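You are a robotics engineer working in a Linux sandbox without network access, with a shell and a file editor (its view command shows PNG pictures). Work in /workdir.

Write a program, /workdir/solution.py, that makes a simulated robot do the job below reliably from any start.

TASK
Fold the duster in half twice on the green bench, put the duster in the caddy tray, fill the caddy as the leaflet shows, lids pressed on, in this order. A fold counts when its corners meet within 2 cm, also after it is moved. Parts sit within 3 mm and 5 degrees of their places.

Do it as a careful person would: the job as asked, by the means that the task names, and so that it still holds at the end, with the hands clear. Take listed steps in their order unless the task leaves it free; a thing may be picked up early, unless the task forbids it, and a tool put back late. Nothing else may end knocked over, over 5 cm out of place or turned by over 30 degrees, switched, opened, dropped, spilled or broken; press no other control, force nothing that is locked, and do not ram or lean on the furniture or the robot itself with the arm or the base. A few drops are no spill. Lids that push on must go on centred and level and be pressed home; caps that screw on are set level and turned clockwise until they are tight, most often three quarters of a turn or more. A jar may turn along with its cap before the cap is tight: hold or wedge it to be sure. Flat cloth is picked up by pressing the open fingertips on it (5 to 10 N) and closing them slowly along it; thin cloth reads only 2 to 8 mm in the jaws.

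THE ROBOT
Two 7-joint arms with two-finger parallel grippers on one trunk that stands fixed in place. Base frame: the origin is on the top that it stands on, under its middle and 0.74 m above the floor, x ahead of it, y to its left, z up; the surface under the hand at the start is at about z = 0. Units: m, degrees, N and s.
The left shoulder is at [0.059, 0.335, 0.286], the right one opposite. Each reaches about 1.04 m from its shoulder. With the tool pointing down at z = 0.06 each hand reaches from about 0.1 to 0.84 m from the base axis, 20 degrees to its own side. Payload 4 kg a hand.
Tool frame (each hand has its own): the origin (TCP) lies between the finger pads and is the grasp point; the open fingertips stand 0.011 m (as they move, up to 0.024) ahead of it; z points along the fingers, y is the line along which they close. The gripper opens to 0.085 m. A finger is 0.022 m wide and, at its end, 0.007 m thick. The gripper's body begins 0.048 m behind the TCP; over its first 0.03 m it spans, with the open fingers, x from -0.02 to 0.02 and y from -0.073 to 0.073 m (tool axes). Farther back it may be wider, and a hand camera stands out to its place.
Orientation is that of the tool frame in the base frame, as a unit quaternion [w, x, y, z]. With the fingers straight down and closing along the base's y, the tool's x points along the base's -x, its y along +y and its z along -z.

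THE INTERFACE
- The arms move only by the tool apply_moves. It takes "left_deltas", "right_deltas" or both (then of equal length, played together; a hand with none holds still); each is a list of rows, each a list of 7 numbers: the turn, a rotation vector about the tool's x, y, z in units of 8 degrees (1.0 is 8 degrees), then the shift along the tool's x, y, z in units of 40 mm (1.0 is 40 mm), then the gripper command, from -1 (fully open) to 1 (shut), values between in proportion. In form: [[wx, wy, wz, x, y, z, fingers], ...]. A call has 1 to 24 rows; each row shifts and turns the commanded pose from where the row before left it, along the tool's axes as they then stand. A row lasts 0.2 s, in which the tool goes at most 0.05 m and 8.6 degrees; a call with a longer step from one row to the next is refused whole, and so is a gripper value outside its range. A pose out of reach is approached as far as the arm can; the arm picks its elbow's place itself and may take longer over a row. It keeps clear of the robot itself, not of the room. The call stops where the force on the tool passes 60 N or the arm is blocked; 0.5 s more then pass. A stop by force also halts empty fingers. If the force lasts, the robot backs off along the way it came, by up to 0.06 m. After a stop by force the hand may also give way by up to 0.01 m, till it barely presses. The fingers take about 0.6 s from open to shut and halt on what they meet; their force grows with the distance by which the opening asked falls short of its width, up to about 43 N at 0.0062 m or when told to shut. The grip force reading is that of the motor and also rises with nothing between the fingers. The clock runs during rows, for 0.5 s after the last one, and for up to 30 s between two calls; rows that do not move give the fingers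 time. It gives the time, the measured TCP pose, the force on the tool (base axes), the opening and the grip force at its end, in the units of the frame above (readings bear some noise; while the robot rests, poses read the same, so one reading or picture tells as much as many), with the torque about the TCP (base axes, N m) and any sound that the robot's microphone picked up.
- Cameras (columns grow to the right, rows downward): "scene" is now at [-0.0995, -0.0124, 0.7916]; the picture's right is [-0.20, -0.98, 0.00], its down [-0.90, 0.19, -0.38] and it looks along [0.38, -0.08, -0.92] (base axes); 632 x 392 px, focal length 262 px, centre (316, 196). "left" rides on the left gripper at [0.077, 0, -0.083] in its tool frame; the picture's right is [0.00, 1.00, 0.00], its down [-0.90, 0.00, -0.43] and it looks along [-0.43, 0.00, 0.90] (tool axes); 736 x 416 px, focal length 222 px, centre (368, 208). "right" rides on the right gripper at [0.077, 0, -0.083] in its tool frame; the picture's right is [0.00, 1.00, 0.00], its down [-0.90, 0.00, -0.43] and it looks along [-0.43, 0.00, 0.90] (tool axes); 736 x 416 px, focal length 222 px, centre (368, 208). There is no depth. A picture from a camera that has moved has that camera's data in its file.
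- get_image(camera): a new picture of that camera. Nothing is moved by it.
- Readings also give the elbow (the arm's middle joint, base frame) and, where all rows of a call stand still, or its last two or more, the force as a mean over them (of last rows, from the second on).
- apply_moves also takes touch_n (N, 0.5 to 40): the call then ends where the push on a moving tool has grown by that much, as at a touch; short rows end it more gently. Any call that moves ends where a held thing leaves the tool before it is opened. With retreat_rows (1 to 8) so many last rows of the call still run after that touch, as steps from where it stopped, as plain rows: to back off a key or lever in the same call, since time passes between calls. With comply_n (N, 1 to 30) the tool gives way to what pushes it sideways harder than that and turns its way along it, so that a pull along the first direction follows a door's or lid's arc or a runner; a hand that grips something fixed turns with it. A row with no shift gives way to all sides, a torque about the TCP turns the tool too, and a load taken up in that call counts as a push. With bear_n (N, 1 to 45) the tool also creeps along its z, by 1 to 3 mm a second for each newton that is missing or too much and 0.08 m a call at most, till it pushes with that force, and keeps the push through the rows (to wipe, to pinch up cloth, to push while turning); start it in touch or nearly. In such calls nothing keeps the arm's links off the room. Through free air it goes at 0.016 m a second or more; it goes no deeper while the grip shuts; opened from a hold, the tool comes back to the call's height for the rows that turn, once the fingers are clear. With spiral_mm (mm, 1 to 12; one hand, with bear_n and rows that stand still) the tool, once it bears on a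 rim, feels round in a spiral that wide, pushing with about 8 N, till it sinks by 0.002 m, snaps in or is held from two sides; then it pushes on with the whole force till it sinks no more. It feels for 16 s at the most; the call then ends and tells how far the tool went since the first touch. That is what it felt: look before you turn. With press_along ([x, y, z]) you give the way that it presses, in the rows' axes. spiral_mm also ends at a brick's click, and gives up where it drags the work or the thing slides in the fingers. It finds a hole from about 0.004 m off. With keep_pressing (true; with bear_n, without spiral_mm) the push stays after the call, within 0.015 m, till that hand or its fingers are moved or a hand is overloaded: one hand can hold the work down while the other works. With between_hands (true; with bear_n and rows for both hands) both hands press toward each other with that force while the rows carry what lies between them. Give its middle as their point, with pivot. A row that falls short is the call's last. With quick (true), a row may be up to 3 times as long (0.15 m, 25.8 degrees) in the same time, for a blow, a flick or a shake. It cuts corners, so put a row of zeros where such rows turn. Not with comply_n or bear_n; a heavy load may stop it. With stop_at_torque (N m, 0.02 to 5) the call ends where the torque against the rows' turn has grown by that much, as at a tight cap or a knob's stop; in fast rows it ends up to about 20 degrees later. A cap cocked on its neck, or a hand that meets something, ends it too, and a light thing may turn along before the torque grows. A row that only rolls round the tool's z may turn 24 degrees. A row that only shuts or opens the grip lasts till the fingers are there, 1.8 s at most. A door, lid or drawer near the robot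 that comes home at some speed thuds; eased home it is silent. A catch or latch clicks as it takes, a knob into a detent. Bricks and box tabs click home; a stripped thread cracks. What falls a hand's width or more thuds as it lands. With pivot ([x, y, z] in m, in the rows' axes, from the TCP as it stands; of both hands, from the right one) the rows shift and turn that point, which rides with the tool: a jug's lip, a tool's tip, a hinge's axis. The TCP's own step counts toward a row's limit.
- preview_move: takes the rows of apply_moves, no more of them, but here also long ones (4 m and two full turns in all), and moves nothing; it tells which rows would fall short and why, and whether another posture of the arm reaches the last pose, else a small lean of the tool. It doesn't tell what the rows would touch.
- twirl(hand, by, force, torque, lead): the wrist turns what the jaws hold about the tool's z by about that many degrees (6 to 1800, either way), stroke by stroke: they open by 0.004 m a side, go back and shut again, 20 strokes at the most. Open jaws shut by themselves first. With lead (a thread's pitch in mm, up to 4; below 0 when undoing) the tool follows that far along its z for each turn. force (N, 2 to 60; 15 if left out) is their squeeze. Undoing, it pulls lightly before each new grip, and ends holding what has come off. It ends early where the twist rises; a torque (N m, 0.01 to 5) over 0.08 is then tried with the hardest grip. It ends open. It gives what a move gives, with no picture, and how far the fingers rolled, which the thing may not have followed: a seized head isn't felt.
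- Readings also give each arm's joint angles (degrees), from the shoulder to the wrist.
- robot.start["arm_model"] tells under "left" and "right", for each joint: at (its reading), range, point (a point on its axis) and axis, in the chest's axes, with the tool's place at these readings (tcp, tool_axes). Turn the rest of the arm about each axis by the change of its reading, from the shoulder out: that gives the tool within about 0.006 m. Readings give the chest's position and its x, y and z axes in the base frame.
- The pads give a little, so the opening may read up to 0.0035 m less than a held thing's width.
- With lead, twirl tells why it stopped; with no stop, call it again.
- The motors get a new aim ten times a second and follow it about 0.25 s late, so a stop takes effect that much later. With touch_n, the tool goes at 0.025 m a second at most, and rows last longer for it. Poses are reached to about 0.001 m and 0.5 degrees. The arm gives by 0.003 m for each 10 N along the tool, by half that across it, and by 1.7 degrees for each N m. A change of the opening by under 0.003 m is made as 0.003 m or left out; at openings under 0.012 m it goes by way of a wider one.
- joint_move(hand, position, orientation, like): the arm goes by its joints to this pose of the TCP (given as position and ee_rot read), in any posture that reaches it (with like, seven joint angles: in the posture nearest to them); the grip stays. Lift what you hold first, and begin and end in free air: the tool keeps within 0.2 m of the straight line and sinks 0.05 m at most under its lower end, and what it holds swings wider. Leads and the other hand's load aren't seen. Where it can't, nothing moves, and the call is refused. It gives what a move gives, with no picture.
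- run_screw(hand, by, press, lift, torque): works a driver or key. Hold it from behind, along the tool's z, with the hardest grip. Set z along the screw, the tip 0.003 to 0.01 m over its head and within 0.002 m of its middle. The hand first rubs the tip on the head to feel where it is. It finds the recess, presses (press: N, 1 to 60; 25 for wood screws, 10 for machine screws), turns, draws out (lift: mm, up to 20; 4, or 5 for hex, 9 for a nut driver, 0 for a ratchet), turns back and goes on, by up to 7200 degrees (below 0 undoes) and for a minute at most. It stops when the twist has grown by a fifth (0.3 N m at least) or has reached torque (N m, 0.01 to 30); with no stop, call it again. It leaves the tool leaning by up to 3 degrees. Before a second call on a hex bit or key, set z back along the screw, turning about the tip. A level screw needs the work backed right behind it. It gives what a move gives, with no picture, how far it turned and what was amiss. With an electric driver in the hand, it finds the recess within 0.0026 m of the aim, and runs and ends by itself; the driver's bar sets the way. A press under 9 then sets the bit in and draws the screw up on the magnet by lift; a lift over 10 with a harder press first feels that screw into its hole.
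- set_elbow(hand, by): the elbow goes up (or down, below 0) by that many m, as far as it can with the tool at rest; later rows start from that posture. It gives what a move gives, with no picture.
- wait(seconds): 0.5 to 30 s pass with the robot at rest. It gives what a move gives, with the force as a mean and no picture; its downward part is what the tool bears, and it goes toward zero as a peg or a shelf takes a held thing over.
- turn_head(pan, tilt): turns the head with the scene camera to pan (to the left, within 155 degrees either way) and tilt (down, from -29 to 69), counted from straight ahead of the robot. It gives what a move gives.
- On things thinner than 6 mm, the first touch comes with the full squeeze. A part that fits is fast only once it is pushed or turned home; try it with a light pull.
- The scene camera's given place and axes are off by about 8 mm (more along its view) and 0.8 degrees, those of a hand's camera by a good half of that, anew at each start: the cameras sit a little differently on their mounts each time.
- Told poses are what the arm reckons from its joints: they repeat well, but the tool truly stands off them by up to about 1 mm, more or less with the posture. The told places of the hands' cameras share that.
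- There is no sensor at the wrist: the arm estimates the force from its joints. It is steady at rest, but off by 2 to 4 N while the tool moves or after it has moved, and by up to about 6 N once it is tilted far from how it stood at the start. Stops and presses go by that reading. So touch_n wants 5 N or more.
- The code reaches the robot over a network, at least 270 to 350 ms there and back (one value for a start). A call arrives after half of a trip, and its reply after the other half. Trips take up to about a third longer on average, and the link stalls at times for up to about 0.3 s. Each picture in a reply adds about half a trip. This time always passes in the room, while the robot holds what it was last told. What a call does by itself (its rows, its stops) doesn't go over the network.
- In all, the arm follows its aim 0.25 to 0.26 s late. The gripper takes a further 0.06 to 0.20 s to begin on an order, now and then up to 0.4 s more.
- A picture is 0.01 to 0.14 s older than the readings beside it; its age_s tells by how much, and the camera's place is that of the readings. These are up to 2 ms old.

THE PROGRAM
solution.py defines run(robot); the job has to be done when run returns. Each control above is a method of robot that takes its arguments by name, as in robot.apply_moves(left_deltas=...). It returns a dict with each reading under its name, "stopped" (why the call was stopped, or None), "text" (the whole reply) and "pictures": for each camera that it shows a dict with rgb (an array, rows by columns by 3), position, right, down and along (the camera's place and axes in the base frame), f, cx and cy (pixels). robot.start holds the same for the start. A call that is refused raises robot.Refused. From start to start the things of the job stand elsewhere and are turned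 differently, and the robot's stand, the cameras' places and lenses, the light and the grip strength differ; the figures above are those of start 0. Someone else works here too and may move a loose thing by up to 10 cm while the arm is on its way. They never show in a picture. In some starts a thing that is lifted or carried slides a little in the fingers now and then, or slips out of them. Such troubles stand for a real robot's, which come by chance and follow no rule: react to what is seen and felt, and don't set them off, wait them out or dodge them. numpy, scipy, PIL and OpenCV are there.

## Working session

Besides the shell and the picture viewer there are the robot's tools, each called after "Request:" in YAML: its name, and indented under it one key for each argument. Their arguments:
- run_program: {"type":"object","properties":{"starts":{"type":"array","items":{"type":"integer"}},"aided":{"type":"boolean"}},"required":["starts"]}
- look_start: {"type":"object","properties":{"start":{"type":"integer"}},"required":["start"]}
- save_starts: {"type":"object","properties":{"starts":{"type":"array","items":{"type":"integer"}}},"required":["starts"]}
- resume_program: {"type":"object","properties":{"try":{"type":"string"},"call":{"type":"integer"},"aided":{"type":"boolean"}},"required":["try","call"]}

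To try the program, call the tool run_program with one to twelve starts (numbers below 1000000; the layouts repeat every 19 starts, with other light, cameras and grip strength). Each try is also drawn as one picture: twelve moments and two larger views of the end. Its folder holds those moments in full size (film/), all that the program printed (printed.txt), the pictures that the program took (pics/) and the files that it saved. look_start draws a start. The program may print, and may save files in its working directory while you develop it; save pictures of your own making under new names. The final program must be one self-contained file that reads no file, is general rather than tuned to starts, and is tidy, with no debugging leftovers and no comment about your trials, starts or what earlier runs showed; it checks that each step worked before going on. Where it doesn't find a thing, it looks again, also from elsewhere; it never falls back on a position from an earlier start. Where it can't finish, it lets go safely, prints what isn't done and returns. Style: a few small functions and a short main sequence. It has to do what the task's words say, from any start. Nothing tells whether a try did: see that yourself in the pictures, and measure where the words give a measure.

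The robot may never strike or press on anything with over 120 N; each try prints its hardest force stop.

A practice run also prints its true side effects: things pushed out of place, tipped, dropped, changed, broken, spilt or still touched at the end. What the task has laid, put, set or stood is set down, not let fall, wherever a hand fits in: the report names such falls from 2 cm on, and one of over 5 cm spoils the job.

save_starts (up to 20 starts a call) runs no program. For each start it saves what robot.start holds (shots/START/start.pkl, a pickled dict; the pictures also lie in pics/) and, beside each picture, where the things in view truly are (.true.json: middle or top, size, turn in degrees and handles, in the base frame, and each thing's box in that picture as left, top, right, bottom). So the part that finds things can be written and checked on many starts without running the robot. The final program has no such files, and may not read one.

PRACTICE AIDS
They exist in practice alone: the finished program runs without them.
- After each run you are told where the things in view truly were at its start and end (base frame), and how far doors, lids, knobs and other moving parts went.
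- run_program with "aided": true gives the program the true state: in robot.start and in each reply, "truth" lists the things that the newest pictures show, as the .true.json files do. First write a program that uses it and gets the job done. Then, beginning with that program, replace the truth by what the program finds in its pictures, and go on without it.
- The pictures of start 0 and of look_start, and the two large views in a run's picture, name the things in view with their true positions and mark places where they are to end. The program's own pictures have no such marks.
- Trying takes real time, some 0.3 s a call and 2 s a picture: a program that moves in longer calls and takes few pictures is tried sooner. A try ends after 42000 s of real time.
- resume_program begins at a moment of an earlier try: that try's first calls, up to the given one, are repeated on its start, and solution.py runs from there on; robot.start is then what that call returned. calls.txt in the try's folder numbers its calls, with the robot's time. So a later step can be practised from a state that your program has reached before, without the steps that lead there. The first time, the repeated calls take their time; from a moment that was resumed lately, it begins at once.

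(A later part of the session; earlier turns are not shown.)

```bash
cd /workdir; cat > dev/t_hl.py <<'E'
import sys,re,glob,numpy as np
R=[]
for run in sorted(sum([glob.glob(f'runs/{x}_start*') for x in sys.argv[1:]],[])):
    L=open(run+'/log.txt').read()
    for m in re.finditer(r'hung \d+ (\[.*?\]) (\[\[.*?\]\])\n.*laid \d+ \[.*?\] (\[\[.*?\]\])\n(?:.*\n)?.*VIEW.* open 0.2\d GAP (\d+) (\[\[.*?\]\])',L):
        H,D,F=(np.array(eval(m[k])) for k in (2,3,5))
        if int(m[4])>24: continue
        o=np.argsort(D[:,2]+.01*-D[:,0])   # bottom first
        b=o[0] 
        order=[0,1,2,3] if b==1 else [3,2,1,0] if b==2 else [1,0,3,2] if b==0 else [2,3,0,1]
        if b==2 and H[1,2]+H[0,2]>H[2,2]+H[3,2]: order=[0,1,2,3]
        H,D,F=H[order],D[order],F[order]
        R.append((H[1,2]-H[2,2],run[5:8]+'/'+run[-3:],'hz',H[:,2].tolist(),'hx',H[:,0].tolist(),'laid',(D[:,0]-D[2,0]).tolist(),(D[:,1]-D[2,1]).tolist(),'end',(F[:,0]-F[2,0]).tolist(),m[4]))
for r in sorted(R): print(*[str(x).replace(' ','') for x in r])
E
python3 dev/t_hl.py 097 098 099 100 101 102 105 106 107; grep -n "trail = " dev/old_85_v*.py dev/exp3*.py | cut -c1-200
```

```text
-6 101/259 hz [31,34,40,29] hx [6,9,-9,-7] laid [-1,9,0,-8] [6,12,0,3] end [-1,9,0,-8] 19
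-4 101/248 hz [37,36,40,29] hx [-19,9,0,-9] laid [0,14,0,-6] [7,8,0,11] end [-1,13,0,-6] 22
-2 105/252 hz [35,34,36,31] hx [-16,7,6,-10] laid [0,9,0,-2] [7,1,0,3] end [-1,9,0,-2] 12
-1 106/498 hz [53,49,50,50] hx [-25,10,7,-13] laid [-2,8,0,0] [9,4,0,7] end [-2,8,0,0] 12
0 101/252 hz [34,35,35,32] hx [-4,15,6,5] laid [-4,6,0,-4] [10,5,0,5] end [-4,6,0,-4] 12
0 101/262 hz [36,32,32,31] hx [-7,10,3,-3] laid [1,13,0,0] [6,0,0,2] end [1,13,0,0] 15
0 102/222 hz [54,47,47,47] hx [-14,19,17,-12] laid [3,5,0,1] [4,-2,0,1] end [3,5,0,0] 7
0 102/236 hz [36,36,36,25] hx [-13,10,11,-9] laid [-9,4,0,-18] [-5,-5,0,-15] end [-4,3,0,-20] 24
1 101/253 hz [38,32,31,30] hx [-3,8,7,-1] laid [-1,12,0,-3] [3,-1,0,-1] end [-1,12,0,-3] 15
2 097/238 hz [35,33,31,32] hx [-7,6,-2,-4] laid [-1,8,0,0] [4,0,0,1] end [-1,8,0,0] 11
2 101/258 hz [37,34,32,30] hx [-6,15,10,-8] laid [0,7,0,-3] [13,9,0,10] end [0,7,0,-3] 13
2 105/234 hz [53,50,48,46] hx [-18,-1,-3,-12] laid [-5,3,0,-5] [3,-3,0,-1] end [-6,4,0,-5] 12
2 105/262 hz [50,46,44,45] hx [-12,8,1,-2] laid [5,9,0,3] [8,-4,0,1] end [4,8,0,2] 13
3 097/235 hz [35,34,31,31] hx [-6,11,10,0] laid [-2,11,0,-1] [0,0,0,-5] end [-2,11,0,-2] 14
3 097/242 hz [34,33,30,30] hx [-6,10,11,-5] laid [0,12,0,-1] [5,-2,0,1] end [1,12,0,-2] 15
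3 102/241 hz [35,31,28,28] hx [-4,10,10,0] laid [3,9,0,-1] [8,-2,0,3] end [2,9,0,-2] 13
3 102/255 hz [33,31,28,28] hx [-6,10,10,-2] laid [1,10,0,-1] [9,-1,0,4] end [1,10,0,-1] 14
3 106/496 hz [51,49,46,47] hx [-22,6,5,-10] laid [1,12,0,2] [3,-1,0,0] end [1,12,0,2] 12
3 106/504 hz [53,51,48,47] hx [-7,11,3,0] laid [1,16,0,1] [4,-1,0,0] end [1,16,0,1] 17
4 106/503 hz [54,48,44,48] hx [-25,8,-5,-18] laid [2,10,0,3] [11,4,0,7] end [1,11,0,3] 12
5 097/230 hz [35,35,30,31] hx [-5,13,11,-3] laid [0,10,0,0] [6,2,0,1] end [0,10,0,0] 12
5 097/245 hz [36,36,31,32] hx [-15,19,18,-12] laid [0,12,0,-1] [4,1,0,2] end [1,12,0,-1] 13
5 101/247 hz [34,34,29,30] hx [-2,11,12,-1] laid [-2,10,0,0] [4,0,0,1] end [0,10,0,0] 12
5 101/250 hz [34,31,26,27] hx [-11,10,10,-13] laid [4,17,0,0] [7,3,0,0] end [4,17,0,0] 18
5 102/228 hz [53,52,47,47] hx [-10,13,12,4] laid [1,10,0,0] [6,0,0,3] end [0,9,0,0] 11
5 102/247 hz [34,35,30,31] hx [-7,6,6,-8] laid [0,12,0,0] [5,1,0,2] end [-1,12,0,-1] 14
5 105/243 hz [50,50,45,47] hx [-16,2,-5,-6] laid [2,10,0,3] [5,0,0,0] end [1,9,0,2] 11
5 105/256 hz [33,33,28,28] hx [-9,14,13,-9] laid [1,16,0,-1] [5,2,0,3] end [1,16,0,-2] 18
5 106/506 hz [36,34,29,30] hx [-3,10,9,-2] laid [2,15,0,-1] [2,4,0,1] end [2,14,0,-2] 17
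5 106/508 hz [36,33,28,29] hx [-10,6,6,-8] laid [2,12,0,-1] [7,-1,0,0] end [3,13,0,-1] 14
6 097/228 hz [35,34,28,28] hx [-6,10,10,-2] laid [2,10,0,-1] [7,2,0,1] end [2,10,0,-1] 11
6 101/256 hz [32,32,26,25] hx [-5,14,12,-2] laid [2,13,0,-2] [6,2,0,2] end [2,13,0,-2] 15
6 105/236 hz [36,35,29,30] hx [-10,10,10,-3] laid [2,13,0,0] [0,-4,0,-3] end [1,12,0,-1] 13
6 107/261 hz [34,35,29,29] hx [-12,3,3,-12] laid [3,18,0,1] [5,0,0,0] end [3,18,0,0] 18
7 097/244 hz [34,39,32,31] hx [-7,13,13,-6] laid [1,16,0,0] [4,7,0,1] end [0,16,0,-1] 18
7 105/247 hz [47,49,42,42] hx [-11,8,9,-6] laid [2,11,0,0] [4,0,0,-1] end [1,11,0,-1] 13
7 107/242 hz [34,35,28,30] hx [-7,19,9,-7] laid [2,16,0,1] [6,2,0,3] end [3,16,0,1] 16
8 097/246 hz [38,34,26,26] hx [-16,2,-5,-7] laid [8,16,0,-2] [8,2,0,-2] end [8,17,0,-1] 19
8 105/253 hz [36,39,31,31] hx [-2,28,17,2] laid [3,14,0,0] [2,0,0,-1] end [3,14,0,0] 14
8 106/511 hz [33,33,25,26] hx [-17,4,5,-11] laid [4,13,0,0] [8,3,0,3] end [4,13,0,-1] 14
10 105/255 hz [39,40,30,33] hx [-19,-4,-4,-12] laid [4,16,0,1] [4,0,0,-1] end [4,15,0,1] 15
11 101/251 hz [37,47,36,30] hx [-6,18,8,0] laid [-1,19,0,-3] [1,4,0,-1] end [-1,19,0,-3] 24
14 097/229 hz [35,43,29,33] hx [-16,5,-1,-17] laid [4,20,0,0] [8,5,0,3] end [5,21,0,1] 22
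14 107/236 hz [32,40,26,28] hx [-8,9,9,-1] laid [3,19,0,0] [2,0,0,-2] end [3,20,0,0] 20
16 102/217 hz [37,33,17,35] hx [-12,7,9,-9] laid [14,21,0,14] [14,5,0,12] end [13,20,0,14] 21
17 102/209 hz [35,38,21,31] hx [-4,12,13,7] laid [9,21,0,7] [13,10,0,7] end [11,22,0,7] 24
dev/old_85_v10.py:175:    trail = [(beside(rig, x, 0.42) + z * Z, 270, 0, 0) for x, z in ((0.28, 0.38), (0.29, 0.33), (0.54, 0.04), (0.57, 0.012))]
dev/old_85_v10.py:260:    trail = (0.19, 0.165, 17), (0.18, 0.142, 17), (0.125, 0.12, 17), (0.095, 0.096, 25), (0.04, 0.04, 35), (0, 0.013, 35)
dev/old_85_v11.py:216:    trail = [(beside(rig, x, 0.41) + z * Z, 270, 0, 0) for x, z in ((0.26, 0.39), (0.27, 0.335), (0.56, 0.04), (0.6, 0.012))]
dev/old_85_v11.py:307:    trail = (0.19, 0.165, 17), (0.18, 0.142, 17), (0.125, 0.12, 17), (0.095, 0.096, 25), (0.04, 0.04, 35), (0, 0.013, 35)
dev/old_85_v12.py:220:    trail = [(beside(rig, x, 0.41) + z * Z, 270, 0, 0) for x, z in ((0.26, 0.39), (0.27, 0.335), (0.56, 0.04), (0.6, 0.012))]
dev/old_85_v12.py:330:    trail = (0.19, 0.165, 17), (0.18, 0.142, 17), (0.125, 0.12, 17), (0.095, 0.096, 25), (0.04, 0.04, 35), (0, 0.013, 35)
dev/old_85_v13.py:222:    trail = [(beside(rig, x, 0.41) + z * Z, 270, 0, 0) for x, z in ((0.26, 0.39), (0.27, 0.335), (0.56, 0.04), (0.6, 0.012))]
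dev/old_85_v13.py:332:    trail = (0.19, 0.165, 17), (0.18, 0.142, 17), (0.125, 0.12, 17), (0.095, 0.096, 25), (0.04, 0.04, 35), (0, 0.013, 35)
dev/old_85_v14.py:240:    trail = [(beside(rig, x, 0.41) + z * Z, 270, 0, 0) for x, z in ((0.26, 0.39), (0.27, 0.335), (0.56, 0.04), (0.6, 0.012))]
dev/old_85_v14.py:353:    trail = (0.19, 0.165, 17), (0.18, 0.142, 17), (0.125, 0.12, 17), (0.095, 0.096, 25), (0.04, 0.04, 35), (0, 0.013, 35)
dev/old_85_v2.py:175:    trail = [(beside(rig, x, 0.42) + z * Z, 270, 0, 0) for x, z in ((0.28, 0.38), (0.29, 0.33), (0.54, 0.04), (0.57, 0.012))]
dev/old_85_v2.py:261:    trail = (0.19, 0.165, 17), (0.18, 0.142, 17), (0.125, 0.12, 17), (0.095, 0.096, 25), (0.04, 0.04, 35), (0, 0.013, 35)
dev/old_85_v3.py:191:    trail = [(beside(rig, x, 0.42) + z * Z, 270, 0, 0) for x, z in ((0.28, 0.38), (0.29, 0.33), (0.54, 0.04), (0.57, 0.012))]
dev/old_85_v3.py:277:    trail = (0.19, 0.165, 17), (0.18, 0.142, 17), (0.125, 0.12, 17), (0.095, 0.096, 25), (0.04, 0.04, 35), (0, 0.013, 35)
dev/old_85_v4.py:195:    trail = [(beside(rig, x, 0.41) + z * Z, 270, 0, 0) for x, z in ((0.26, 0.39), (0.27, 0.335), (0.56, 0.04), (0.62, 0.012))]
dev/old_85_v4.py:281:    trail = (0.19, 0.165, 17), (0.18, 0.142, 17), (0.125, 0.12, 17), (0.095, 0.096, 25), (0.04, 0.04, 35), (0, 0.013, 35)
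dev/old_85_v5.py:183:    trail = [(beside(rig, x, 0.41) + z * Z, 270, 0, 0) for x, z in ((0.26, 0.39), (0.27, 0.335), (0.56, 0.04), (0.6, 0.012))]
dev/old_85_v5.py:274:    trail = (0.19, 0.165, 17), (0.18, 0.142, 17), (0.125, 0.12, 17), (0.095, 0.096, 25), (0.04, 0.04, 35), (0, 0.013, 35)
dev/old_85_v8.py:239:    start, trail = end + 0.19 * back, ((0.19, 0.165, 17), (0.18, 0.142, 17), (0.125, 0.12, 17), (0.095, 0.096, 25), (0.04, 0.04, 35), (0, 0.013, 35))
dev/old_85_v9.py:175:    trail = [(beside(rig, x, 0.42) + z * Z, 270, 0, 0) for x, z in ((0.28, 0.38), (0.29, 0.33), (0.54, 0.04), (0.57, 0.012))]
dev/old_85_v9.py:262:    trail = (0.19, 0.165, 17), (0.18, 0.142, 17), (0.125, 0.12, 17), (0.095, 0.096, 25), (0.04, 0.04, 35), (0, 0.013, 35)
dev/exp36.py:33:    trail = (0.19, 0.165-d, 17), (0.18, 0.142-d, 17), (0.125, 0.12-d, 17), (0.095, 0.096-.8*d, 25), (0.04, 0.04, 35), (0, 0.013, 35)
```

```bash
cd /workdir; cat > /tmp/e.py <<'E'
import sys; sys.path.insert(0,'/workdir/dev')
from ed import *
sub('85_cloth','(0.0045, 0.003, 0.0015)','(0.0085, 0.006, 0.0035)','if rig.width("left") > 0.003:','if rig.width("left") > 0.0028:')
E
python3 /tmp/e.py; cat > dev/exp39.py <<'E'
import fcntl
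def pop():
    with open('/workdir/dev/queue.txt','r+') as f:
        fcntl.flock(f,fcntl.LOCK_EX); L=f.read().splitlines(); f.seek(0); f.truncate(); f.write('\n'.join(L[1:])+'\n')
    return L[0].split()
TR=dict(
 A=[(190,165,17),(180,142,17),(125,120,17),(95,96,25),(40,40,35),(0,13,35)],
 B=[(190,165,17),(180,142,17),(125,120,17),(95,96,25),(40,35,35),(0,7,35)],
 C=[(150,165,17),(140,142,17),(100,115,17),(75,90,25),(25,40,35),(0,13,35)],
 D=[(190,165,0),(180,142,0),(125,120,0),(95,96,10),(40,40,25),(0,13,35)],
 F=[(210,165,17),(200,142,17),(140,120,17),(80,110,25),(10,40,35),(-20,13,35)],
 G=[(190,165,17),(190,145,17),(120,128,25),(70,100,35),(25,55,35),(0,13,35)],
 H=[(160,165,17),(150,140,17),(135,128,17),(90,105,25),(30,45,35),(0,13,35)],
 K=[(190,165,35),(180,142,35),(125,120,35),(95,96,35),(40,40,35),(0,13,35)],
 E=[(190,165,30),(180,142,30),(125,120,35),(95,96,42),(50,45,48),(20,13,48)],
 S=[(130,165,30),(125,142,30),(100,115,30),(80,90,30),(30,40,35),(0,13,35)],
)
def fold_again(rig, view):
    args=pop(); log('ACT sk',*args)
    ends = (view.quad + np.roll(view.quad, -1, axis=0))[np.argsort(view.size)[2:]] / 2
    ends, end = ends[np.argsort(ends @ view.folds().sum(axis=0))], beside(rig, (rig.room.board[0, 3] + 0.39) / 2, 0.31)
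    tips=ends + np.outer([-0.025, 0.012], unit(ends[0] - ends[1]))
    grips, up, down, off = halving(rig, tips, end, 88)
    come_down(rig, view, grips, up + down + off, 0.045)
    if args[0]=='soft':
        left, right = (apply(grips[hand], Z * fingertip(0)) for hand in HANDS)
        tipped = about(right, spun(20, unit(np.cross(left - right, Z)))) @ grips["right"]
        rig.glide({"left": [shifted(grips["left"], 0.05 * Z)]}, 0.05)
        shut_on(rig, ["right"], on_top(rig, ["right"], 7))
        rig.glide({"right": [shifted(tipped, 0.015 * Z)]}, 0.05)
        rig.jaws({"left": 0.06}); rig.glide({"left": [shifted(grips["left"], .008 * Z)]}, 0.05); rig.jaws({"left": 0.004}, 10); rig.play({'left':[[0]*6+[rig.command('left')]]*3})
        carry(rig, stepped(grips, 0.02 * Z), 0.05)
    else: take_both_layers(rig, grips)
    carry(rig,up); back=heading(178); axis=np.cross(back,Z); last=down[-1]; P=level(end,.013)
    sign=np.sign((spun(5,axis)@last['left'])[2,2]-last['left'][2,2])
    def st(b,h,t): return {k:shifted(about(P,spun(sign*(t-35),axis))@f,b*back/1000+(h-13)*Z/1000) for k,f in last.items()}
    def corners():
        rig.robot.get_image(camera='left'); return tc(rig)[0]-tips_of(rig)[0]*[1,1,0]
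    try:
        for k,name in enumerate(args[1:]):
            T=TR[name[0]]; speed={'f':.18,'s':.04}.get(name[1:],.08)
            if k: carry(rig,[st(60,100,25),st(T[0][0]-30,170,T[0][2])],.12)
            carry(rig,[st(T[0][0],170,T[0][2])],.06); H=corners()
            carry(rig,[st(*p) for p in T],speed); C=corners()
            log('  #',name,mm([rig.width(h)*10 for h in HANDS]),'hz',mm(H[:,2]),'x',mm(C[:,0]),'y',mm(C[:,1]-C[2,1]),'gap',mm(norm(C[:,None]-C).max()))
        release(rig,off); vnote(rig,overview(rig,end + 0.06 * heading(170)))
    except Trouble as t: log('TROUBLE',t)
    raise SystemExit
EX['n']=10
E
python3 - <<'E'
V='B C D F G H K Af As S'.split(); L=[]
for i in range(8):
    o=V[(3*i)%10:]+V[:(3*i)%10]; L.append(' '.join(['soft' if i%3==1 else 'hard','A',*o,'A','E']))
open('/workdir/dev/queue.txt','w').write('\n'.join(L)+'\n')
E
bash dev/build.sh dev/notes.py dev/exp16.py dev/exp39.py; cat dev/queue.txt | head -3
```

```text
DUPLICATES ['overview', 'fold_again', 'fill_caddy', 'run', 'EX']
hard A B C D F G H K Af As S A E
soft A F G H K Af As S B C D A E
hard A K Af As S B C D F G H A E
```

Request:
run_program:
  starts: [228,238,241,247,253,257,260,261]
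  aided: true

```text
start 228: the program ran to its end; ended at 524 s after 217 calls; force stops 0; side effects: none; picture: runs/108_start228/film.png
truly, at the start (base frame, m): duster middle [0.365, 0.42, 0.017], its own corners [[0.29, 0.347, 0.012], [0.268, 0.432, 0.014], [0.429, 0.43, 0.001], [0.409, 0.327, 0.001]], 25% lying open; green bench top [0.375, -0.085, 0.0], turned 90.0 degrees; caddy tray top [0.415, -0.028, 0.018], turned 90.0 degrees; small oil bottle middle [0.147, -0.386, 0.015], turned -90.0 degrees; small cleaner bottle middle [0.269, -0.431, 0.015], turned 180.0 degrees; small cream bottle middle [0.278, -0.203, 0.053], turned 119.0 degrees; polish tin middle [0.195, 0.052, 0.022], turned -177.0 degrees; polish tin middle [0.272, -0.048, 0.026], turned 83.0 degrees; shine brush middle [0.187, -0.301, 0.023], turned 127.0 degrees; polish knob middle [0.357, -0.447, 0.014], turned -37.0 degrees; polish lid middle [0.466, -0.357, 0.017], turned 21.0 degrees; polish lid middle [0.201, -0.122, 0.016], turned -10.0 degrees; care caddy middle [0.415, -0.107, 0.026], turned -90.0 degrees; caddy board middle [0.365, -0.155, 0.006], turned -90.0 degrees; caddy leaflet middle [0.664, -0.065, 0.133], turned -93.0 degrees
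truly, at the end (base frame, m): duster middle [0.319, 0.213, 0.004], its own corners [[0.252, 0.289, 0.006], [0.262, 0.284, 0.001], [0.247, 0.287, 0.001], [0.248, 0.281, 0.006]], 27% lying open; green bench top [0.375, -0.085, 0.0], turned 90.0 degrees; caddy tray top [0.415, -0.028, 0.018], turned 90.0 degrees; small oil bottle middle [0.147, -0.386, 0.015], turned -90.0 degrees; small cleaner bottle middle [0.269, -0.431, 0.015], turned 180.0 degrees; small cream bottle middle [0.278, -0.203, 0.053], turned 119.0 degrees; polish tin middle [0.195, 0.052, 0.022], turned -177.0 degrees; polish tin middle [0.272, -0.048, 0.026], turned 83.0 degrees; shine brush middle [0.187, -0.301, 0.023], turned 127.0 degrees; polish knob middle [0.357, -0.447, 0.014], turned -37.0 degrees; polish lid middle [0.466, -0.357, 0.017], turned 21.0 degrees; polish lid middle [0.201, -0.122, 0.016], turned -10.0 degrees; care caddy middle [0.415, -0.107, 0.026], turned -90.0 degrees; caddy board middle [0.365, -0.155, 0.006], turned -90.0 degrees; caddy leaflet middle [0.664, -0.065, 0.133], turned -93.0 degrees
truly, parts that move: brown mailer right inner wall turns from 90 (shut) to 0 (open) degrees: 0 at the start, 0 to 0 on the way, 0 at the end; brown mailer right lid wing turns from 90 (shut) to 0 (open) degrees: 0 at the start, 0 to 0 on the way, 0 at the end; brown mailer right wall top turns from 90 (shut) to 0 (open) degrees: 0 at the start, 0 to 0 on the way, 0 at the end

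start 238: the program ran to its end; ended at 468 s after 200 calls; force stops 0; side effects: none; picture: runs/108_start238/film.png
truly, at the start (base frame, m): duster middle [0.441, 0.405, 0.019], its own corners [[0.345, 0.358, 0.005], [0.352, 0.431, 0.021], [0.513, 0.407, 0.001], [0.47, 0.313, 0.001]], 22% lying open; green bench top [0.375, -0.085, 0.0], turned 90.0 degrees; caddy tray top [0.415, -0.028, 0.018], turned 90.0 degrees; small oil bottle middle [0.475, -0.448, 0.015], turned -1.0 degrees; small cleaner bottle middle [0.471, -0.32, 0.053], turned -169.0 degrees; small cream bottle middle [0.401, -0.351, 0.053], turned 106.0 degrees; polish tin middle [0.228, 0.046, 0.026], turned 33.0 degrees; polish tin middle [0.195, -0.053, 0.022], turned -79.0 degrees; shine brush middle [0.222, -0.296, 0.028], turned 14.0 degrees; polish knob middle [0.265, -0.365, 0.035], turned 45.0 degrees; polish lid middle [0.199, -0.215, 0.015], turned -52.0 degrees; polish lid middle [0.208, -0.129, 0.017], turned -83.0 degrees; care caddy middle [0.415, -0.107, 0.026], turned -90.0 degrees; caddy board middle [0.365, -0.155, 0.006], turned -90.0 degrees; caddy leaflet middle [0.66, -0.137, 0.133], turned -85.0 degrees
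truly, at the end (base frame, m): duster middle [0.319, 0.211, 0.004], its own corners [[0.252, 0.286, 0.006], [0.26, 0.281, 0.001], [0.247, 0.284, 0.005], [0.246, 0.278, 0.006]], 27% lying open; green bench top [0.375, -0.085, 0.0], turned 90.0 degrees; caddy tray top [0.415, -0.028, 0.018], turned 90.0 degrees; small oil bottle middle [0.475, -0.448, 0.015], turned -1.0 degrees; small cleaner bottle middle [0.471, -0.32, 0.053], turned -169.0 degrees; small cream bottle middle [0.401, -0.351, 0.053], turned 106.0 degrees; polish tin middle [0.228, 0.046, 0.026], turned 33.0 degrees; polish tin middle [0.195, -0.053, 0.022], turned -79.0 degrees; shine brush middle [0.222, -0.296, 0.028], turned 14.0 degrees; polish knob middle [0.265, -0.365, 0.035], turned 45.0 degrees; polish lid middle [0.199, -0.215, 0.015], turned -52.0 degrees; polish lid middle [0.208, -0.129, 0.017], turned -83.0 degrees; care caddy middle [0.415, -0.107, 0.026], turned -90.0 degrees; caddy board middle [0.365, -0.155, 0.006], turned -90.0 degrees; caddy leaflet middle [0.66, -0.137, 0.133], turned -85.0 degrees
truly, parts that move: brown mailer right inner wall turns from 90 (shut) to 0 (open) degrees: 0 at the start, 0 to 0 on the way, 0 at the end; brown mailer right lid wing turns from 90 (shut) to 0 (open) degrees: 0 at the start, 0 to 0 on the way, 0 at the end; brown mailer right wall top turns from 90 (shut) to 0 (open) degrees: 0 at the start, 0 to 0 on the way, 0 at the end

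start 241: the program ran to its end; ended at 407 s after 185 calls; force stops 0; side effects: none; picture: runs/108_start241/film.png
truly, at the start (base frame, m): duster middle [0.453, 0.41, 0.02], its own corners [[0.364, 0.356, 0.011], [0.371, 0.443, 0.003], [0.518, 0.391, 0.001], [0.481, 0.317, 0.001]], 21% lying open; green bench top [0.375, -0.085, 0.0], turned 90.0 degrees; caddy tray top [0.415, -0.028, 0.018], turned 90.0 degrees; small oil bottle middle [0.475, -0.372, 0.053], turned 134.0 degrees; small cleaner bottle middle [0.365, -0.335, 0.053], turned 68.0 degrees; small cream bottle middle [0.164, -0.337, 0.015], turned 89.0 degrees; polish tin middle [0.271, 0.028, 0.026], turned -87.0 degrees; polish tin middle [0.195, 0.014, 0.022], turned -17.0 degrees; shine brush middle [0.276, -0.332, 0.028], turned 4.0 degrees; polish knob middle [0.318, -0.459, 0.014], turned 170.0 degrees; polish lid middle [0.25, -0.217, 0.017], turned 90.0 degrees; polish lid middle [0.215, -0.116, 0.017], turned -87.0 degrees; caddy leaflet middle [0.65, -0.174, 0.133], turned -89.0 degrees; care caddy middle [0.415, -0.107, 0.026], turned -90.0 degrees; caddy board middle [0.365, -0.155, 0.006], turned -90.0 degrees; leather coin purse middle [0.405, 0.596, 0.008], turned -4.0 degrees
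truly, at the end (base frame, m): duster middle [0.349, 0.255, 0.002], its own corners [[0.191, 0.225, 0.002], [0.411, 0.395, 0.002], [0.428, 0.401, 0.002], [0.19, 0.222, 0.001]], 52% lying open; green bench top [0.375, -0.085, 0.0], turned 90.0 degrees; caddy tray top [0.415, -0.028, 0.018], turned 90.0 degrees; small oil bottle middle [0.475, -0.372, 0.053], turned 134.0 degrees; small cleaner bottle middle [0.365, -0.335, 0.053], turned 68.0 degrees; small cream bottle middle [0.164, -0.337, 0.015], turned 89.0 degrees; polish tin middle [0.271, 0.028, 0.026], turned -87.0 degrees; polish tin middle [0.195, 0.014, 0.022], turned -17.0 degrees; shine brush middle [0.276, -0.332, 0.028], turned 4.0 degrees; polish knob middle [0.318, -0.459, 0.014], turned 170.0 degrees; polish lid middle [0.25, -0.217, 0.017], turned 90.0 degrees; polish lid middle [0.215, -0.116, 0.017], turned -87.0 degrees; care caddy middle [0.415, -0.107, 0.026], turned -90.0 degrees; caddy board middle [0.365, -0.155, 0.006], turned -90.0 degrees; caddy leaflet middle [0.65, -0.174, 0.133], turned -89.0 degrees
truly, parts that move: brown mailer right inner wall turns from 90 (shut) to 0 (open) degrees: 0 at the start, 0 to 0 on the way, 0 at the end; brown mailer right outer wall turns from 90 (shut) to 0 (open) degrees: -0 at the start, -0 to -0 on the way, -0 at the end; brown mailer right wall top turns from 90 (shut) to 0 (open) degrees: 0 at the start, 0 to 0 on the way, 0 at the end
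duster: stopped in row 2 (left hand): the held thing left the tool; the commanded pose is now the measured one; trying again

start 247: the program ran to its end; ended at 477 s after 198 calls; force stops 0; side effects: none; picture: runs/108_start247/film.png
truly, at the start (base frame, m): duster middle [0.365, 0.42, 0.017], its own corners [[0.29, 0.347, 0.012], [0.268, 0.432, 0.014], [0.429, 0.43, 0.001], [0.409, 0.327, 0.001]], 25% lying open; green bench top [0.375, -0.085, 0.0], turned 90.0 degrees; caddy tray top [0.415, -0.028, 0.018], turned 90.0 degrees; small oil bottle middle [0.147, -0.386, 0.015], turned -90.0 degrees; small cleaner bottle middle [0.269, -0.431, 0.015], turned 180.0 degrees; small cream bottle middle [0.278, -0.203, 0.053], turned 119.0 degrees; polish tin middle [0.195, 0.052, 0.022], turned -177.0 degrees; polish tin middle [0.272, -0.048, 0.026], turned 83.0 degrees; shine brush middle [0.187, -0.301, 0.023], turned 127.0 degrees; polish knob middle [0.357, -0.447, 0.014], turned -37.0 degrees; polish lid middle [0.466, -0.357, 0.017], turned 21.0 degrees; polish lid middle [0.201, -0.122, 0.016], turned -10.0 degrees; care caddy middle [0.415, -0.107, 0.026], turned -90.0 degrees; caddy board middle [0.365, -0.155, 0.006], turned -90.0 degrees; caddy leaflet middle [0.664, -0.065, 0.133], turned -93.0 degrees
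truly, at the end (base frame, m): duster middle [0.319, 0.211, 0.004], its own corners [[0.251, 0.285, 0.006], [0.26, 0.281, 0.001], [0.245, 0.282, 0.001], [0.244, 0.279, 0.003]], 26% lying open; green bench top [0.375, -0.085, 0.0], turned 90.0 degrees; caddy tray top [0.415, -0.028, 0.018], turned 90.0 degrees; small oil bottle middle [0.147, -0.386, 0.015], turned -90.0 degrees; small cleaner bottle middle [0.269, -0.431, 0.015], turned 180.0 degrees; small cream bottle middle [0.278, -0.203, 0.053], turned 119.0 degrees; polish tin middle [0.195, 0.052, 0.022], turned -177.0 degrees; polish tin middle [0.272, -0.048, 0.026], turned 83.0 degrees; shine brush middle [0.187, -0.301, 0.023], turned 127.0 degrees; polish knob middle [0.357, -0.447, 0.014], turned -37.0 degrees; polish lid middle [0.466, -0.357, 0.017], turned 21.0 degrees; polish lid middle [0.201, -0.122, 0.016], turned -10.0 degrees; care caddy middle [0.415, -0.107, 0.026], turned -90.0 degrees; caddy board middle [0.365, -0.155, 0.006], turned -90.0 degrees; caddy leaflet middle [0.664, -0.065, 0.133], turned -93.0 degrees
truly, parts that move: brown mailer right inner wall turns from 90 (shut) to 0 (open) degrees: 0 at the start, 0 to 0 on the way, 0 at the end; brown mailer right lid wing turns from 90 (shut) to 0 (open) degrees: 0 at the start, 0 to 0 on the way, 0 at the end; brown mailer right wall top turns from 90 (shut) to 0 (open) degrees: 0 at the start, 0 to 0 on the way, 0 at the end

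start 253: the program ran to its end; ended at 513 s after 233 calls; force stops 0; side effects: none; picture: runs/108_start253/film.png
truly, at the start (base frame, m): duster middle [0.351, 0.312, 0.018], its own corners [[0.27, 0.253, 0.003], [0.262, 0.338, 0.017], [0.457, 0.339, 0.001], [0.426, 0.236, 0.001]], 25% lying open; green bench top [0.375, -0.185, 0.0], turned 90.0 degrees; caddy tray top [0.415, -0.128, 0.018], turned 90.0 degrees; small oil bottle middle [0.218, -0.531, 0.015], turned 0.0 degrees; small cleaner bottle middle [0.213, -0.439, 0.053], turned -131.0 degrees; small cream bottle middle [0.378, -0.417, 0.053], turned -77.0 degrees; polish tin middle [0.216, -0.031, 0.026], turned -172.0 degrees; polish tin middle [0.275, -0.105, 0.026], turned -167.0 degrees; shine brush middle [0.443, -0.52, 0.014], turned 6.0 degrees; polish knob middle [0.312, -0.48, 0.035], turned 154.0 degrees; polish lid middle [0.24, -0.338, 0.017], turned 67.0 degrees; polish lid middle [0.2, -0.24, 0.015], turned 103.0 degrees; care caddy middle [0.415, -0.207, 0.026], turned -90.0 degrees; caddy board middle [0.365, -0.255, 0.006], turned -90.0 degrees; caddy leaflet middle [0.652, -0.183, 0.133], turned -89.0 degrees
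truly, at the end (base frame, m): duster middle [0.32, 0.111, 0.004], its own corners [[0.253, 0.187, 0.006], [0.261, 0.183, 0.001], [0.248, 0.186, 0.001], [0.248, 0.178, 0.004]], 27% lying open; green bench top [0.375, -0.185, 0.0], turned 90.0 degrees; caddy tray top [0.415, -0.128, 0.018], turned 90.0 degrees; small oil bottle middle [0.218, -0.531, 0.015], turned 0.0 degrees; small cleaner bottle middle [0.213, -0.439, 0.053], turned -131.0 degrees; small cream bottle middle [0.378, -0.417, 0.053], turned -77.0 degrees; polish tin middle [0.216, -0.031, 0.026], turned -172.0 degrees; polish tin middle [0.275, -0.105, 0.026], turned -167.0 degrees; shine brush middle [0.443, -0.52, 0.014], turned 6.0 degrees; polish knob middle [0.312, -0.48, 0.035], turned 154.0 degrees; polish lid middle [0.24, -0.338, 0.017], turned 67.0 degrees; polish lid middle [0.2, -0.24, 0.015], turned 103.0 degrees; care caddy middle [0.415, -0.207, 0.026], turned -90.0 degrees; caddy board middle [0.365, -0.255, 0.006], turned -90.0 degrees; caddy leaflet middle [0.652, -0.183, 0.133], turned -89.0 degrees
truly, parts that move: brown mailer right inner wall turns from 90 (shut) to 0 (open) degrees: 0 at the start, 0 to 0 on the way, 0 at the end; brown mailer right wall top turns from 90 (shut) to 0 (open) degrees: 0 at the start, 0 to 0 on the way, 0 at the end; brown mailer right lid wing turns from 90 (shut) to 0 (open) degrees: 0 at the start, 0 to 0 on the way, 0 at the end

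start 257: the program ran to its end; ended at 407 s after 180 calls; force stops 0; side effects: duster is still touched; picture: runs/108_start257/film.png
truly, at the start (base frame, m): duster middle [0.442, 0.405, 0.019], its own corners [[0.345, 0.358, 0.005], [0.353, 0.431, 0.021], [0.513, 0.407, 0.001], [0.47, 0.313, 0.001]], 22% lying open; green bench top [0.375, -0.085, 0.0], turned 90.0 degrees; caddy tray top [0.415, -0.028, 0.018], turned 90.0 degrees; small oil bottle middle [0.474, -0.448, 0.015], turned -1.0 degrees; small cleaner bottle middle [0.471, -0.32, 0.053], turned -169.0 degrees; small cream bottle middle [0.401, -0.351, 0.053], turned 106.0 degrees; polish tin middle [0.228, 0.046, 0.026], turned 33.0 degrees; polish tin middle [0.194, -0.053, 0.022], turned -79.0 degrees; shine brush middle [0.222, -0.296, 0.028], turned 14.0 degrees; polish knob middle [0.265, -0.365, 0.035], turned 45.0 degrees; polish lid middle [0.198, -0.215, 0.015], turned -52.0 degrees; polish lid middle [0.208, -0.129, 0.017], turned -84.0 degrees; care caddy middle [0.415, -0.107, 0.026], turned -90.0 degrees; caddy board middle [0.365, -0.155, 0.006], turned -90.0 degrees; caddy leaflet middle [0.66, -0.137, 0.133], turned -85.0 degrees
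truly, at the end (base frame, m): duster middle [0.338, 0.21, 0.005], its own corners [[0.268, 0.282, 0.007], [0.277, 0.281, 0.001], [0.266, 0.282, 0.005], [0.264, 0.275, 0.006]], 26% lying open; green bench top [0.375, -0.085, 0.0], turned 90.0 degrees; caddy tray top [0.415, -0.028, 0.018], turned 90.0 degrees; polish tin middle [0.228, 0.046, 0.026], turned 33.0 degrees; polish tin middle [0.194, -0.053, 0.022], turned -79.0 degrees; shine brush middle [0.222, -0.296, 0.028], turned 14.0 degrees; polish knob middle [0.265, -0.365, 0.035], turned 45.0 degrees; polish lid middle [0.198, -0.215, 0.015], turned -52.0 degrees; polish lid middle [0.208, -0.129, 0.017], turned -84.0 degrees; care caddy middle [0.415, -0.107, 0.026], turned -90.0 degrees; caddy board middle [0.365, -0.155, 0.006], turned -90.0 degrees; caddy leaflet middle [0.66, -0.137, 0.133], turned -85.0 degrees
truly, parts that move: brown mailer right inner wall turns from 90 (shut) to 0 (open) degrees: 0 at the start, 0 to 0 on the way, 0 at the end; brown mailer right outer wall turns from 90 (shut) to 0 (open) degrees: -0 at the start, -0 to -0 on the way, -0 at the end; brown mailer right wall top turns from 90 (shut) to 0 (open) degrees: 0 at the start, 0 to 0 on the way, 0 at the end

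start 260: the program ran to its end; ended at 575 s after 239 calls; force stops 0; side effects: none; picture: runs/108_start260/film.png
truly, at the start (base frame, m): duster middle [0.453, 0.41, 0.02], its own corners [[0.364, 0.356, 0.011], [0.371, 0.443, 0.003], [0.518, 0.391, 0.001], [0.481, 0.316, 0.001]], 21% lying open; green bench top [0.375, -0.085, 0.0], turned 90.0 degrees; caddy tray top [0.415, -0.028, 0.018], turned 90.0 degrees; small oil bottle middle [0.475, -0.372, 0.053], turned 134.0 degrees; small cleaner bottle middle [0.365, -0.335, 0.053], turned 68.0 degrees; small cream bottle middle [0.164, -0.337, 0.015], turned 89.0 degrees; polish tin middle [0.271, 0.028, 0.026], turned -87.0 degrees; polish tin middle [0.195, 0.014, 0.022], turned -17.0 degrees; shine brush middle [0.276, -0.332, 0.028], turned 4.0 degrees; polish knob middle [0.318, -0.459, 0.014], turned 170.0 degrees; polish lid middle [0.25, -0.217, 0.017], turned 90.0 degrees; polish lid middle [0.215, -0.116, 0.017], turned -87.0 degrees; care caddy middle [0.415, -0.107, 0.026], turned -90.0 degrees; caddy board middle [0.365, -0.155, 0.006], turned -90.0 degrees; caddy leaflet middle [0.65, -0.174, 0.133], turned -89.0 degrees
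truly, at the end (base frame, m): duster middle [0.318, 0.208, 0.004], its own corners [[0.252, 0.284, 0.002], [0.259, 0.276, 0.001], [0.237, 0.273, 0.001], [0.235, 0.267, 0.002]], 28% lying open; green bench top [0.375, -0.085, 0.0], turned 90.0 degrees; caddy tray top [0.415, -0.028, 0.018], turned 90.0 degrees; small oil bottle middle [0.475, -0.372, 0.053], turned 134.0 degrees; small cleaner bottle middle [0.365, -0.335, 0.053], turned 68.0 degrees; small cream bottle middle [0.164, -0.337, 0.015], turned 89.0 degrees; polish tin middle [0.271, 0.028, 0.026], turned -87.0 degrees; polish tin middle [0.195, 0.014, 0.022], turned -17.0 degrees; shine brush middle [0.276, -0.332, 0.028], turned 4.0 degrees; polish knob middle [0.318, -0.459, 0.014], turned 170.0 degrees; polish lid middle [0.25, -0.217, 0.017], turned 90.0 degrees; polish lid middle [0.215, -0.116, 0.017], turned -87.0 degrees; care caddy middle [0.415, -0.107, 0.026], turned -90.0 degrees; caddy board middle [0.365, -0.155, 0.006], turned -90.0 degrees; caddy leaflet middle [0.65, -0.174, 0.133], turned -89.0 degrees
truly, parts that move: brown mailer right inner wall turns from 90 (shut) to 0 (open) degrees: 0 at the start, 0 to 0 on the way, 0 at the end; brown mailer right wall top turns from 90 (shut) to 0 (open) degrees: 0 at the start, 0 to 0 on the way, 0 at the end; brown mailer right back ear turns from 90 (shut) to 0 (open) degrees: 0 at the start, 0 to 0 on the way, 0 at the end
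duster: the duster is not in the fingers; trying again

start 261: the program ran to its end; ended at 493 s after 201 calls; force stops 0; side effects: none; picture: runs/108_start261/film.png
truly, at the start (base frame, m): duster middle [0.422, 0.318, 0.019], its own corners [[0.34, 0.262, 0.001], [0.331, 0.354, 0.009], [0.495, 0.312, 0.001], [0.468, 0.226, 0.001]], 25% lying open; green bench top [0.375, -0.185, 0.0], turned 90.0 degrees; caddy tray top [0.415, -0.128, 0.018], turned 90.0 degrees; small oil bottle middle [0.413, -0.547, 0.015], turned 0.0 degrees; small cleaner bottle middle [0.236, -0.42, 0.053], turned -17.0 degrees; small cream bottle middle [0.351, -0.425, 0.053], turned -45.0 degrees; polish tin middle [0.24, -0.041, 0.026], turned 76.0 degrees; polish tin middle [0.248, -0.127, 0.026], turned 31.0 degrees; shine brush middle [0.19, -0.473, 0.024], turned -4.0 degrees; polish knob middle [0.282, -0.546, 0.014], turned 8.0 degrees; polish lid middle [0.217, -0.323, 0.017], turned 165.0 degrees; polish lid middle [0.261, -0.221, 0.017], turned 140.0 degrees; care caddy middle [0.415, -0.207, 0.026], turned -90.0 degrees; caddy board middle [0.365, -0.255, 0.006], turned -90.0 degrees; caddy leaflet middle [0.671, -0.161, 0.133], turned -92.0 degrees
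truly, at the end (base frame, m): duster middle [0.322, 0.111, 0.004], its own corners [[0.265, 0.194, 0.001], [0.264, 0.181, 0.001], [0.25, 0.184, 0.001], [0.247, 0.175, 0.003]], 28% lying open; green bench top [0.375, -0.185, 0.0], turned 90.0 degrees; caddy tray top [0.415, -0.128, 0.018], turned 90.0 degrees; small oil bottle middle [0.413, -0.547, 0.015], turned 0.0 degrees; small cleaner bottle middle [0.236, -0.42, 0.053], turned -17.0 degrees; small cream bottle middle [0.351, -0.425, 0.053], turned -45.0 degrees; polish tin middle [0.24, -0.041, 0.026], turned 76.0 degrees; polish tin middle [0.248, -0.127, 0.026], turned 31.0 degrees; shine brush middle [0.19, -0.473, 0.024], turned -4.0 degrees; polish knob middle [0.282, -0.546, 0.014], turned 8.0 degrees; polish lid middle [0.217, -0.323, 0.017], turned 165.0 degrees; polish lid middle [0.261, -0.221, 0.017], turned 140.0 degrees; care caddy middle [0.415, -0.207, 0.026], turned -90.0 degrees; caddy board middle [0.365, -0.255, 0.006], turned -90.0 degrees; caddy leaflet middle [0.671, -0.161, 0.133], turned -92.0 degrees
truly, parts that move: brown mailer right inner wall turns from 90 (shut) to 0 (open) degrees: 0 at the start, 0 to 0 on the way, 0 at the end; brown mailer right wall top turns from 90 (shut) to 0 (open) degrees: 0 at the start, 0 to 0 on the way, 0 at the end; brown mailer right outer wall turns from 90 (shut) to 0 (open) degrees: -0 at the start, -0 to -0 on the way, -0 at the end
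```

```bash
cd /workdir; for d in runs/108_start*; do echo "== ${d#*start} $(grep -E 'ACT sk' $d/log.txt | cut -c16-20) $(grep 'L 2 ' $d/log.txt | sed 's/.*GAP//')"; sed -n '/ACT sk/,$p' $d/log.txt | grep -E "#|TROUBLE|CRASH" | cut -c12-110; grep VIEW $d/log.txt | tail -1 | sed 's/.*GAP/   GAP/' | cut -c1-100; done
```

```text
== 228 hard   [4,4] z[3,2,1,1]
 A [39,36] hz [38,41,32,34] x [-133,-120,-134,-134] y [3,-1,0,-1] gap 15
 S [39,36] hz [41,38,32,35] x [-133,-112,-127,-132] y [1,-4,0,-6] gap 22
 B [45,36] hz [37,37,30,33] x [-133,-122,-136,-135] y [2,-3,0,-6] gap 14
 C [39,36] hz [38,37,30,33] x [-134,-119,-135,-135] y [0,-4,0,-6] gap 17
 D [39,36] hz [37,38,30,33] x [-133,-121,-136,-135] y [2,-4,0,-4] gap 16
 F [39,36] hz [40,38,31,34] x [-133,-122,-135,-136] y [2,-5,0,-5] gap 15
 G [39,36] hz [39,38,31,34] x [-133,-123,-137,-136] y [2,-3,0,-6] gap 14
 H [36,36] hz [38,37,29,32] x [-133,-120,-135,-136] y [-1,-3,0,-7] gap 17
 K [36,36] hz [43,37,31,36] x [-132,-120,-135,-135] y [3,-3,0,-5] gap 16
 Af [36,36] hz [38,37,30,33] x [-134,-122,-137,-137] y [1,-3,0,-6] gap 16
 As [36,36] hz [38,37,30,33] x [-132,-121,-136,-135] y [3,-3,0,-4] gap 15
 A [36,36] hz [40,39,31,35] x [-134,-121,-137,-136] y [2,-2,0,-5] gap 16
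 E [36,36] hz [42,37,30,34] x [-130,-120,-136,-135] y [3,-3,0,-6] gap 16
   GAP 15 [[5,2,6],[15,-3,1],[0,0,1],[1,-6,6]]
== 238 hard   [3,5] z[3,4,1,1]
 A [40,26] hz [40,39,36,35] x [-134,-121,-134,-135] y [5,1,0,1] gap 15
 B [40,33] hz [39,37,34,34] x [-133,-124,-135,-135] y [3,-1,0,-1] gap 12
 C [40,26] hz [38,37,34,34] x [-134,-120,-133,-135] y [1,-3,0,-2] gap 16
 D [36,26] hz [36,38,33,33] x [-133,-122,-134,-135] y [3,-3,0,-1] gap 14
 F [36,26] hz [38,37,33,32] x [-131,-122,-133,-135] y [2,-3,0,-3] gap 14
 G [36,26] hz [38,37,32,32] x [-131,-122,-133,-135] y [3,-3,0,-3] gap 14
 H [36,26] hz [39,38,33,32] x [-132,-124,-134,-136] y [1,-5,0,-4] gap 13
 K [36,26] hz [43,38,34,33] x [-131,-123,-134,-136] y [2,-4,0,-5] gap 14
 Af [36,26] hz [39,38,33,32] x [-132,-122,-134,-137] y [2,-2,0,-4] gap 16
 As [36,26] hz [39,38,33,32] x [-131,-122,-134,-136] y [4,-2,0,-2] gap 15
 S [36,26] hz [41,37,33,32] x [-131,-118,-131,-136] y [2,-6,0,-5] gap 18
 A [36,26] hz [40,38,33,32] x [-130,-122,-135,-137] y [4,-3,0,-4] gap 16
 E [36,26] hz [41,37,34,32] x [-131,-124,-136,-138] y [3,-3,0,-6] gap 15
   GAP 15 [[5,2,6],[13,-3,1],[0,0,5],[-1,-6,6]]
== 241 soft   [4,2] z[3,3,1,1]
 [18,4] z[3,2,3,1]
 [18,4] z[3,2,3,1]
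 [17,5] z[3,2,2,1]
 [17,5] z[3,2,2,1]
UBLE stopped in row 2 (left hand): the held thing left the tool; the commanded pose is now the meas
   GAP [17,5] z[3,2,2,1]
== 247 hard   [2,5] z[3,2,1,1]
 A [43,32] hz [37,38,30,31] x [-134,-123,-137,-137] y [4,1,0,0] gap 14
 K [43,32] hz [39,36,28,31] x [-133,-125,-136,-138] y [1,-2,0,-4] gap 13
 Af [43,32] hz [37,37,28,30] x [-135,-125,-137,-138] y [1,-1,0,-2] gap 13
 As [43,32] hz [36,37,28,30] x [-133,-123,-136,-137] y [1,0,0,-2] gap 14
 S [43,32] hz [38,36,27,30] x [-134,-117,-128,-134] y [-2,-3,0,-6] gap 17
 B [36,32] hz [37,37,28,30] x [-133,-122,-138,-137] y [1,-2,0,-4] gap 16
 C [32,32] hz [37,37,28,30] x [-133,-119,-137,-137] y [1,-2,0,-3] gap 18
 D [32,28] hz [36,39,28,30] x [-133,-121,-138,-138] y [3,-1,0,-2] gap 17
 F [32,28] hz [39,38,28,30] x [-132,-123,-137,-138] y [3,-3,0,-3] gap 15
 G [32,28] hz [38,38,28,30] x [-131,-123,-137,-137] y [3,-2,0,-2] gap 14
 H [32,28] hz [38,37,27,29] x [-132,-122,-137,-138] y [2,-1,0,-3] gap 16
 A [32,28] hz [38,37,27,29] x [-132,-121,-137,-138] y [3,0,0,-2] gap 17
 E [32,28] hz [41,37,28,31] x [-132,-124,-139,-139] y [2,-2,0,-4] gap 15
   GAP 16 [[6,3,6],[15,-1,1],[0,0,1],[-1,-3,3]]
== 253 hard   [3,4] z[3,2,1,1]
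 A [37,61] hz [37,36,31,31] x [-133,-122,-135,-136] y [3,1,0,-2] gap 14
 As [37,54] hz [37,35,30,31] x [-133,-121,-135,-136] y [3,0,0,-2] gap 15
 S [37,61] hz [39,34,30,32] x [-134,-115,-125,-130] y [-1,-6,0,-5] gap 20
 B [41,54] hz [37,35,30,32] x [-133,-125,-137,-137] y [2,-3,0,-4] gap 12
 C [37,54] hz [37,35,29,32] x [-134,-123,-136,-137] y [0,-4,0,-6] gap 14
 D [37,54] hz [36,36,29,31] x [-133,-122,-136,-136] y [2,-2,0,-5] gap 14
 F [37,54] hz [36,34,28,31] x [-132,-123,-135,-135] y [1,-3,0,-6] gap 13
 G [37,54] hz [38,35,29,32] x [-134,-124,-137,-137] y [1,-3,0,-6] gap 13
 H [37,54] hz [37,35,29,32] x [-133,-124,-135,-136] y [0,-5,0,-7] gap 12
 K [37,54] hz [41,34,30,34] x [-132,-123,-135,-136] y [1,-3,0,-7] gap 14
 Af [31,54] hz [38,36,30,33] x [-134,-124,-136,-137] y [1,-3,0,-7] gap 14
 A [31,54] hz [38,36,29,33] x [-133,-123,-136,-136] y [1,-3,0,-7] gap 14
 E [31,54] hz [41,35,30,34] x [-133,-125,-138,-137] y [1,-3,0,-8] gap 13
   GAP 14 [[5,1,6],[13,-3,1],[0,0,1],[0,-8,4]]
== 257 soft   [4,5] z[3,4,1,1]
 A [52,52] hz [37,37,32,32] x [-132,-123,-136,-135] y [5,1,0,0] gap 13
 D [49,52] hz [37,39,32,33] x [-133,-123,-136,-135] y [3,1,0,-1] gap 13
 F [49,52] hz [38,37,31,32] x [-134,-125,-137,-138] y [3,0,0,-3] gap 14
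 G [43,49] hz [37,37,30,31] x [-132,-124,-135,-136] y [3,-1,0,-4] gap 13
 H [43,49] hz [39,38,31,32] x [-132,-124,-135,-136] y [1,-2,0,-5] gap 13
 K [43,49] hz [41,36,31,32] x [-132,-125,-136,-137] y [1,-2,0,-7] gap 14
UBLE stopped in row 10 (left hand): the held thing left the tool; the commanded pose is now the mea
   GAP [4,5] z[3,4,1,1]
== 260 soft   [3,3] z[2,3,1,1]
 A [44,31] hz [38,37,29,29] x [-133,-126,-137,-139] y [8,2,0,4] gap 13
 C [41,31] hz [38,37,28,29] x [-133,-122,-138,-140] y [6,1,0,0] gap 18
 D [41,31] hz [36,37,26,26] x [-132,-123,-139,-140] y [8,2,0,0] gap 17
 F [41,27] hz [38,36,25,25] x [-132,-124,-140,-141] y [7,2,0,-1] gap 17
 G [41,31] hz [37,36,24,25] x [-130,-124,-140,-141] y [5,2,0,-4] gap 18
 H [41,27] hz [37,36,24,24] x [-133,-121,-140,-143] y [4,2,0,-4] gap 23
 K [41,31] hz [40,35,24,25] x [-132,-124,-142,-144] y [7,1,0,-3] gap 20
 Af [41,27] hz [38,36,23,24] x [-133,-124,-142,-145] y [6,3,0,-4] gap 22
 As [37,27] hz [38,37,23,24] x [-133,-124,-143,-145] y [7,3,0,-3] gap 22
 S [37,27] hz [40,35,23,24] x [-133,-109,-136,-141] y [3,0,0,-6] gap 33
 B [37,31] hz [41,37,23,24] x [-134,-126,-147,-148] y [9,1,0,-5] gap 23
 A [37,27] hz [41,37,22,23] x [-133,-123,-145,-147] y [9,2,0,-6] gap 25
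 E [31,27] hz [42,37,22,23] x [-132,-125,-147,-149] y [11,3,0,-6] gap 26
   GAP 26 [[15,11,2],[22,3,1],[0,0,1],[-2,-6,2]]
== 261 hard   [3,3] z[3,2,1,1]
 A [35,40] hz [47,40,33,34] x [-118,-120,-131,-131] y [10,-3,0,-3] gap 18
 H [35,40] hz [50,39,32,33] x [-120,-121,-132,-133] y [7,-5,0,-6] gap 18
 K [35,40] hz [52,38,33,34] x [-117,-119,-131,-132] y [7,-4,0,-8] gap 21
 Af [35,40] hz [49,38,31,32] x [-119,-120,-132,-133] y [8,-3,0,-8] gap 21
 As [35,40] hz [49,38,31,32] x [-119,-118,-131,-133] y [9,-2,0,-7] gap 21
 S [35,40] hz [51,38,32,33] x [-119,-118,-129,-133] y [8,-6,0,-9] gap 22
 B [35,40] hz [49,38,31,32] x [-119,-120,-133,-135] y [8,-4,0,-9] gap 23
 C [35,40] hz [50,38,31,32] x [-119,-115,-132,-133] y [8,-5,0,-9] gap 22
 D [32,40] hz [48,39,31,31] x [-119,-118,-134,-135] y [9,-4,0,-7] gap 23
 F [32,40] hz [50,38,31,31] x [-118,-119,-133,-135] y [9,-5,0,-8] gap 24
 G [32,40] hz [51,38,30,30] x [-117,-119,-134,-135] y [8,-4,0,-10] gap 25
 A [32,40] hz [51,38,30,31] x [-118,-118,-133,-136] y [10,-3,0,-9] gap 26
 E [32,40] hz [56,38,32,32] x [-118,-121,-135,-137] y [9,-4,0,-10] gap 27
   GAP 26 [[15,10,1],[14,-3,1],[0,0,1],[-3,-9,3]]
```

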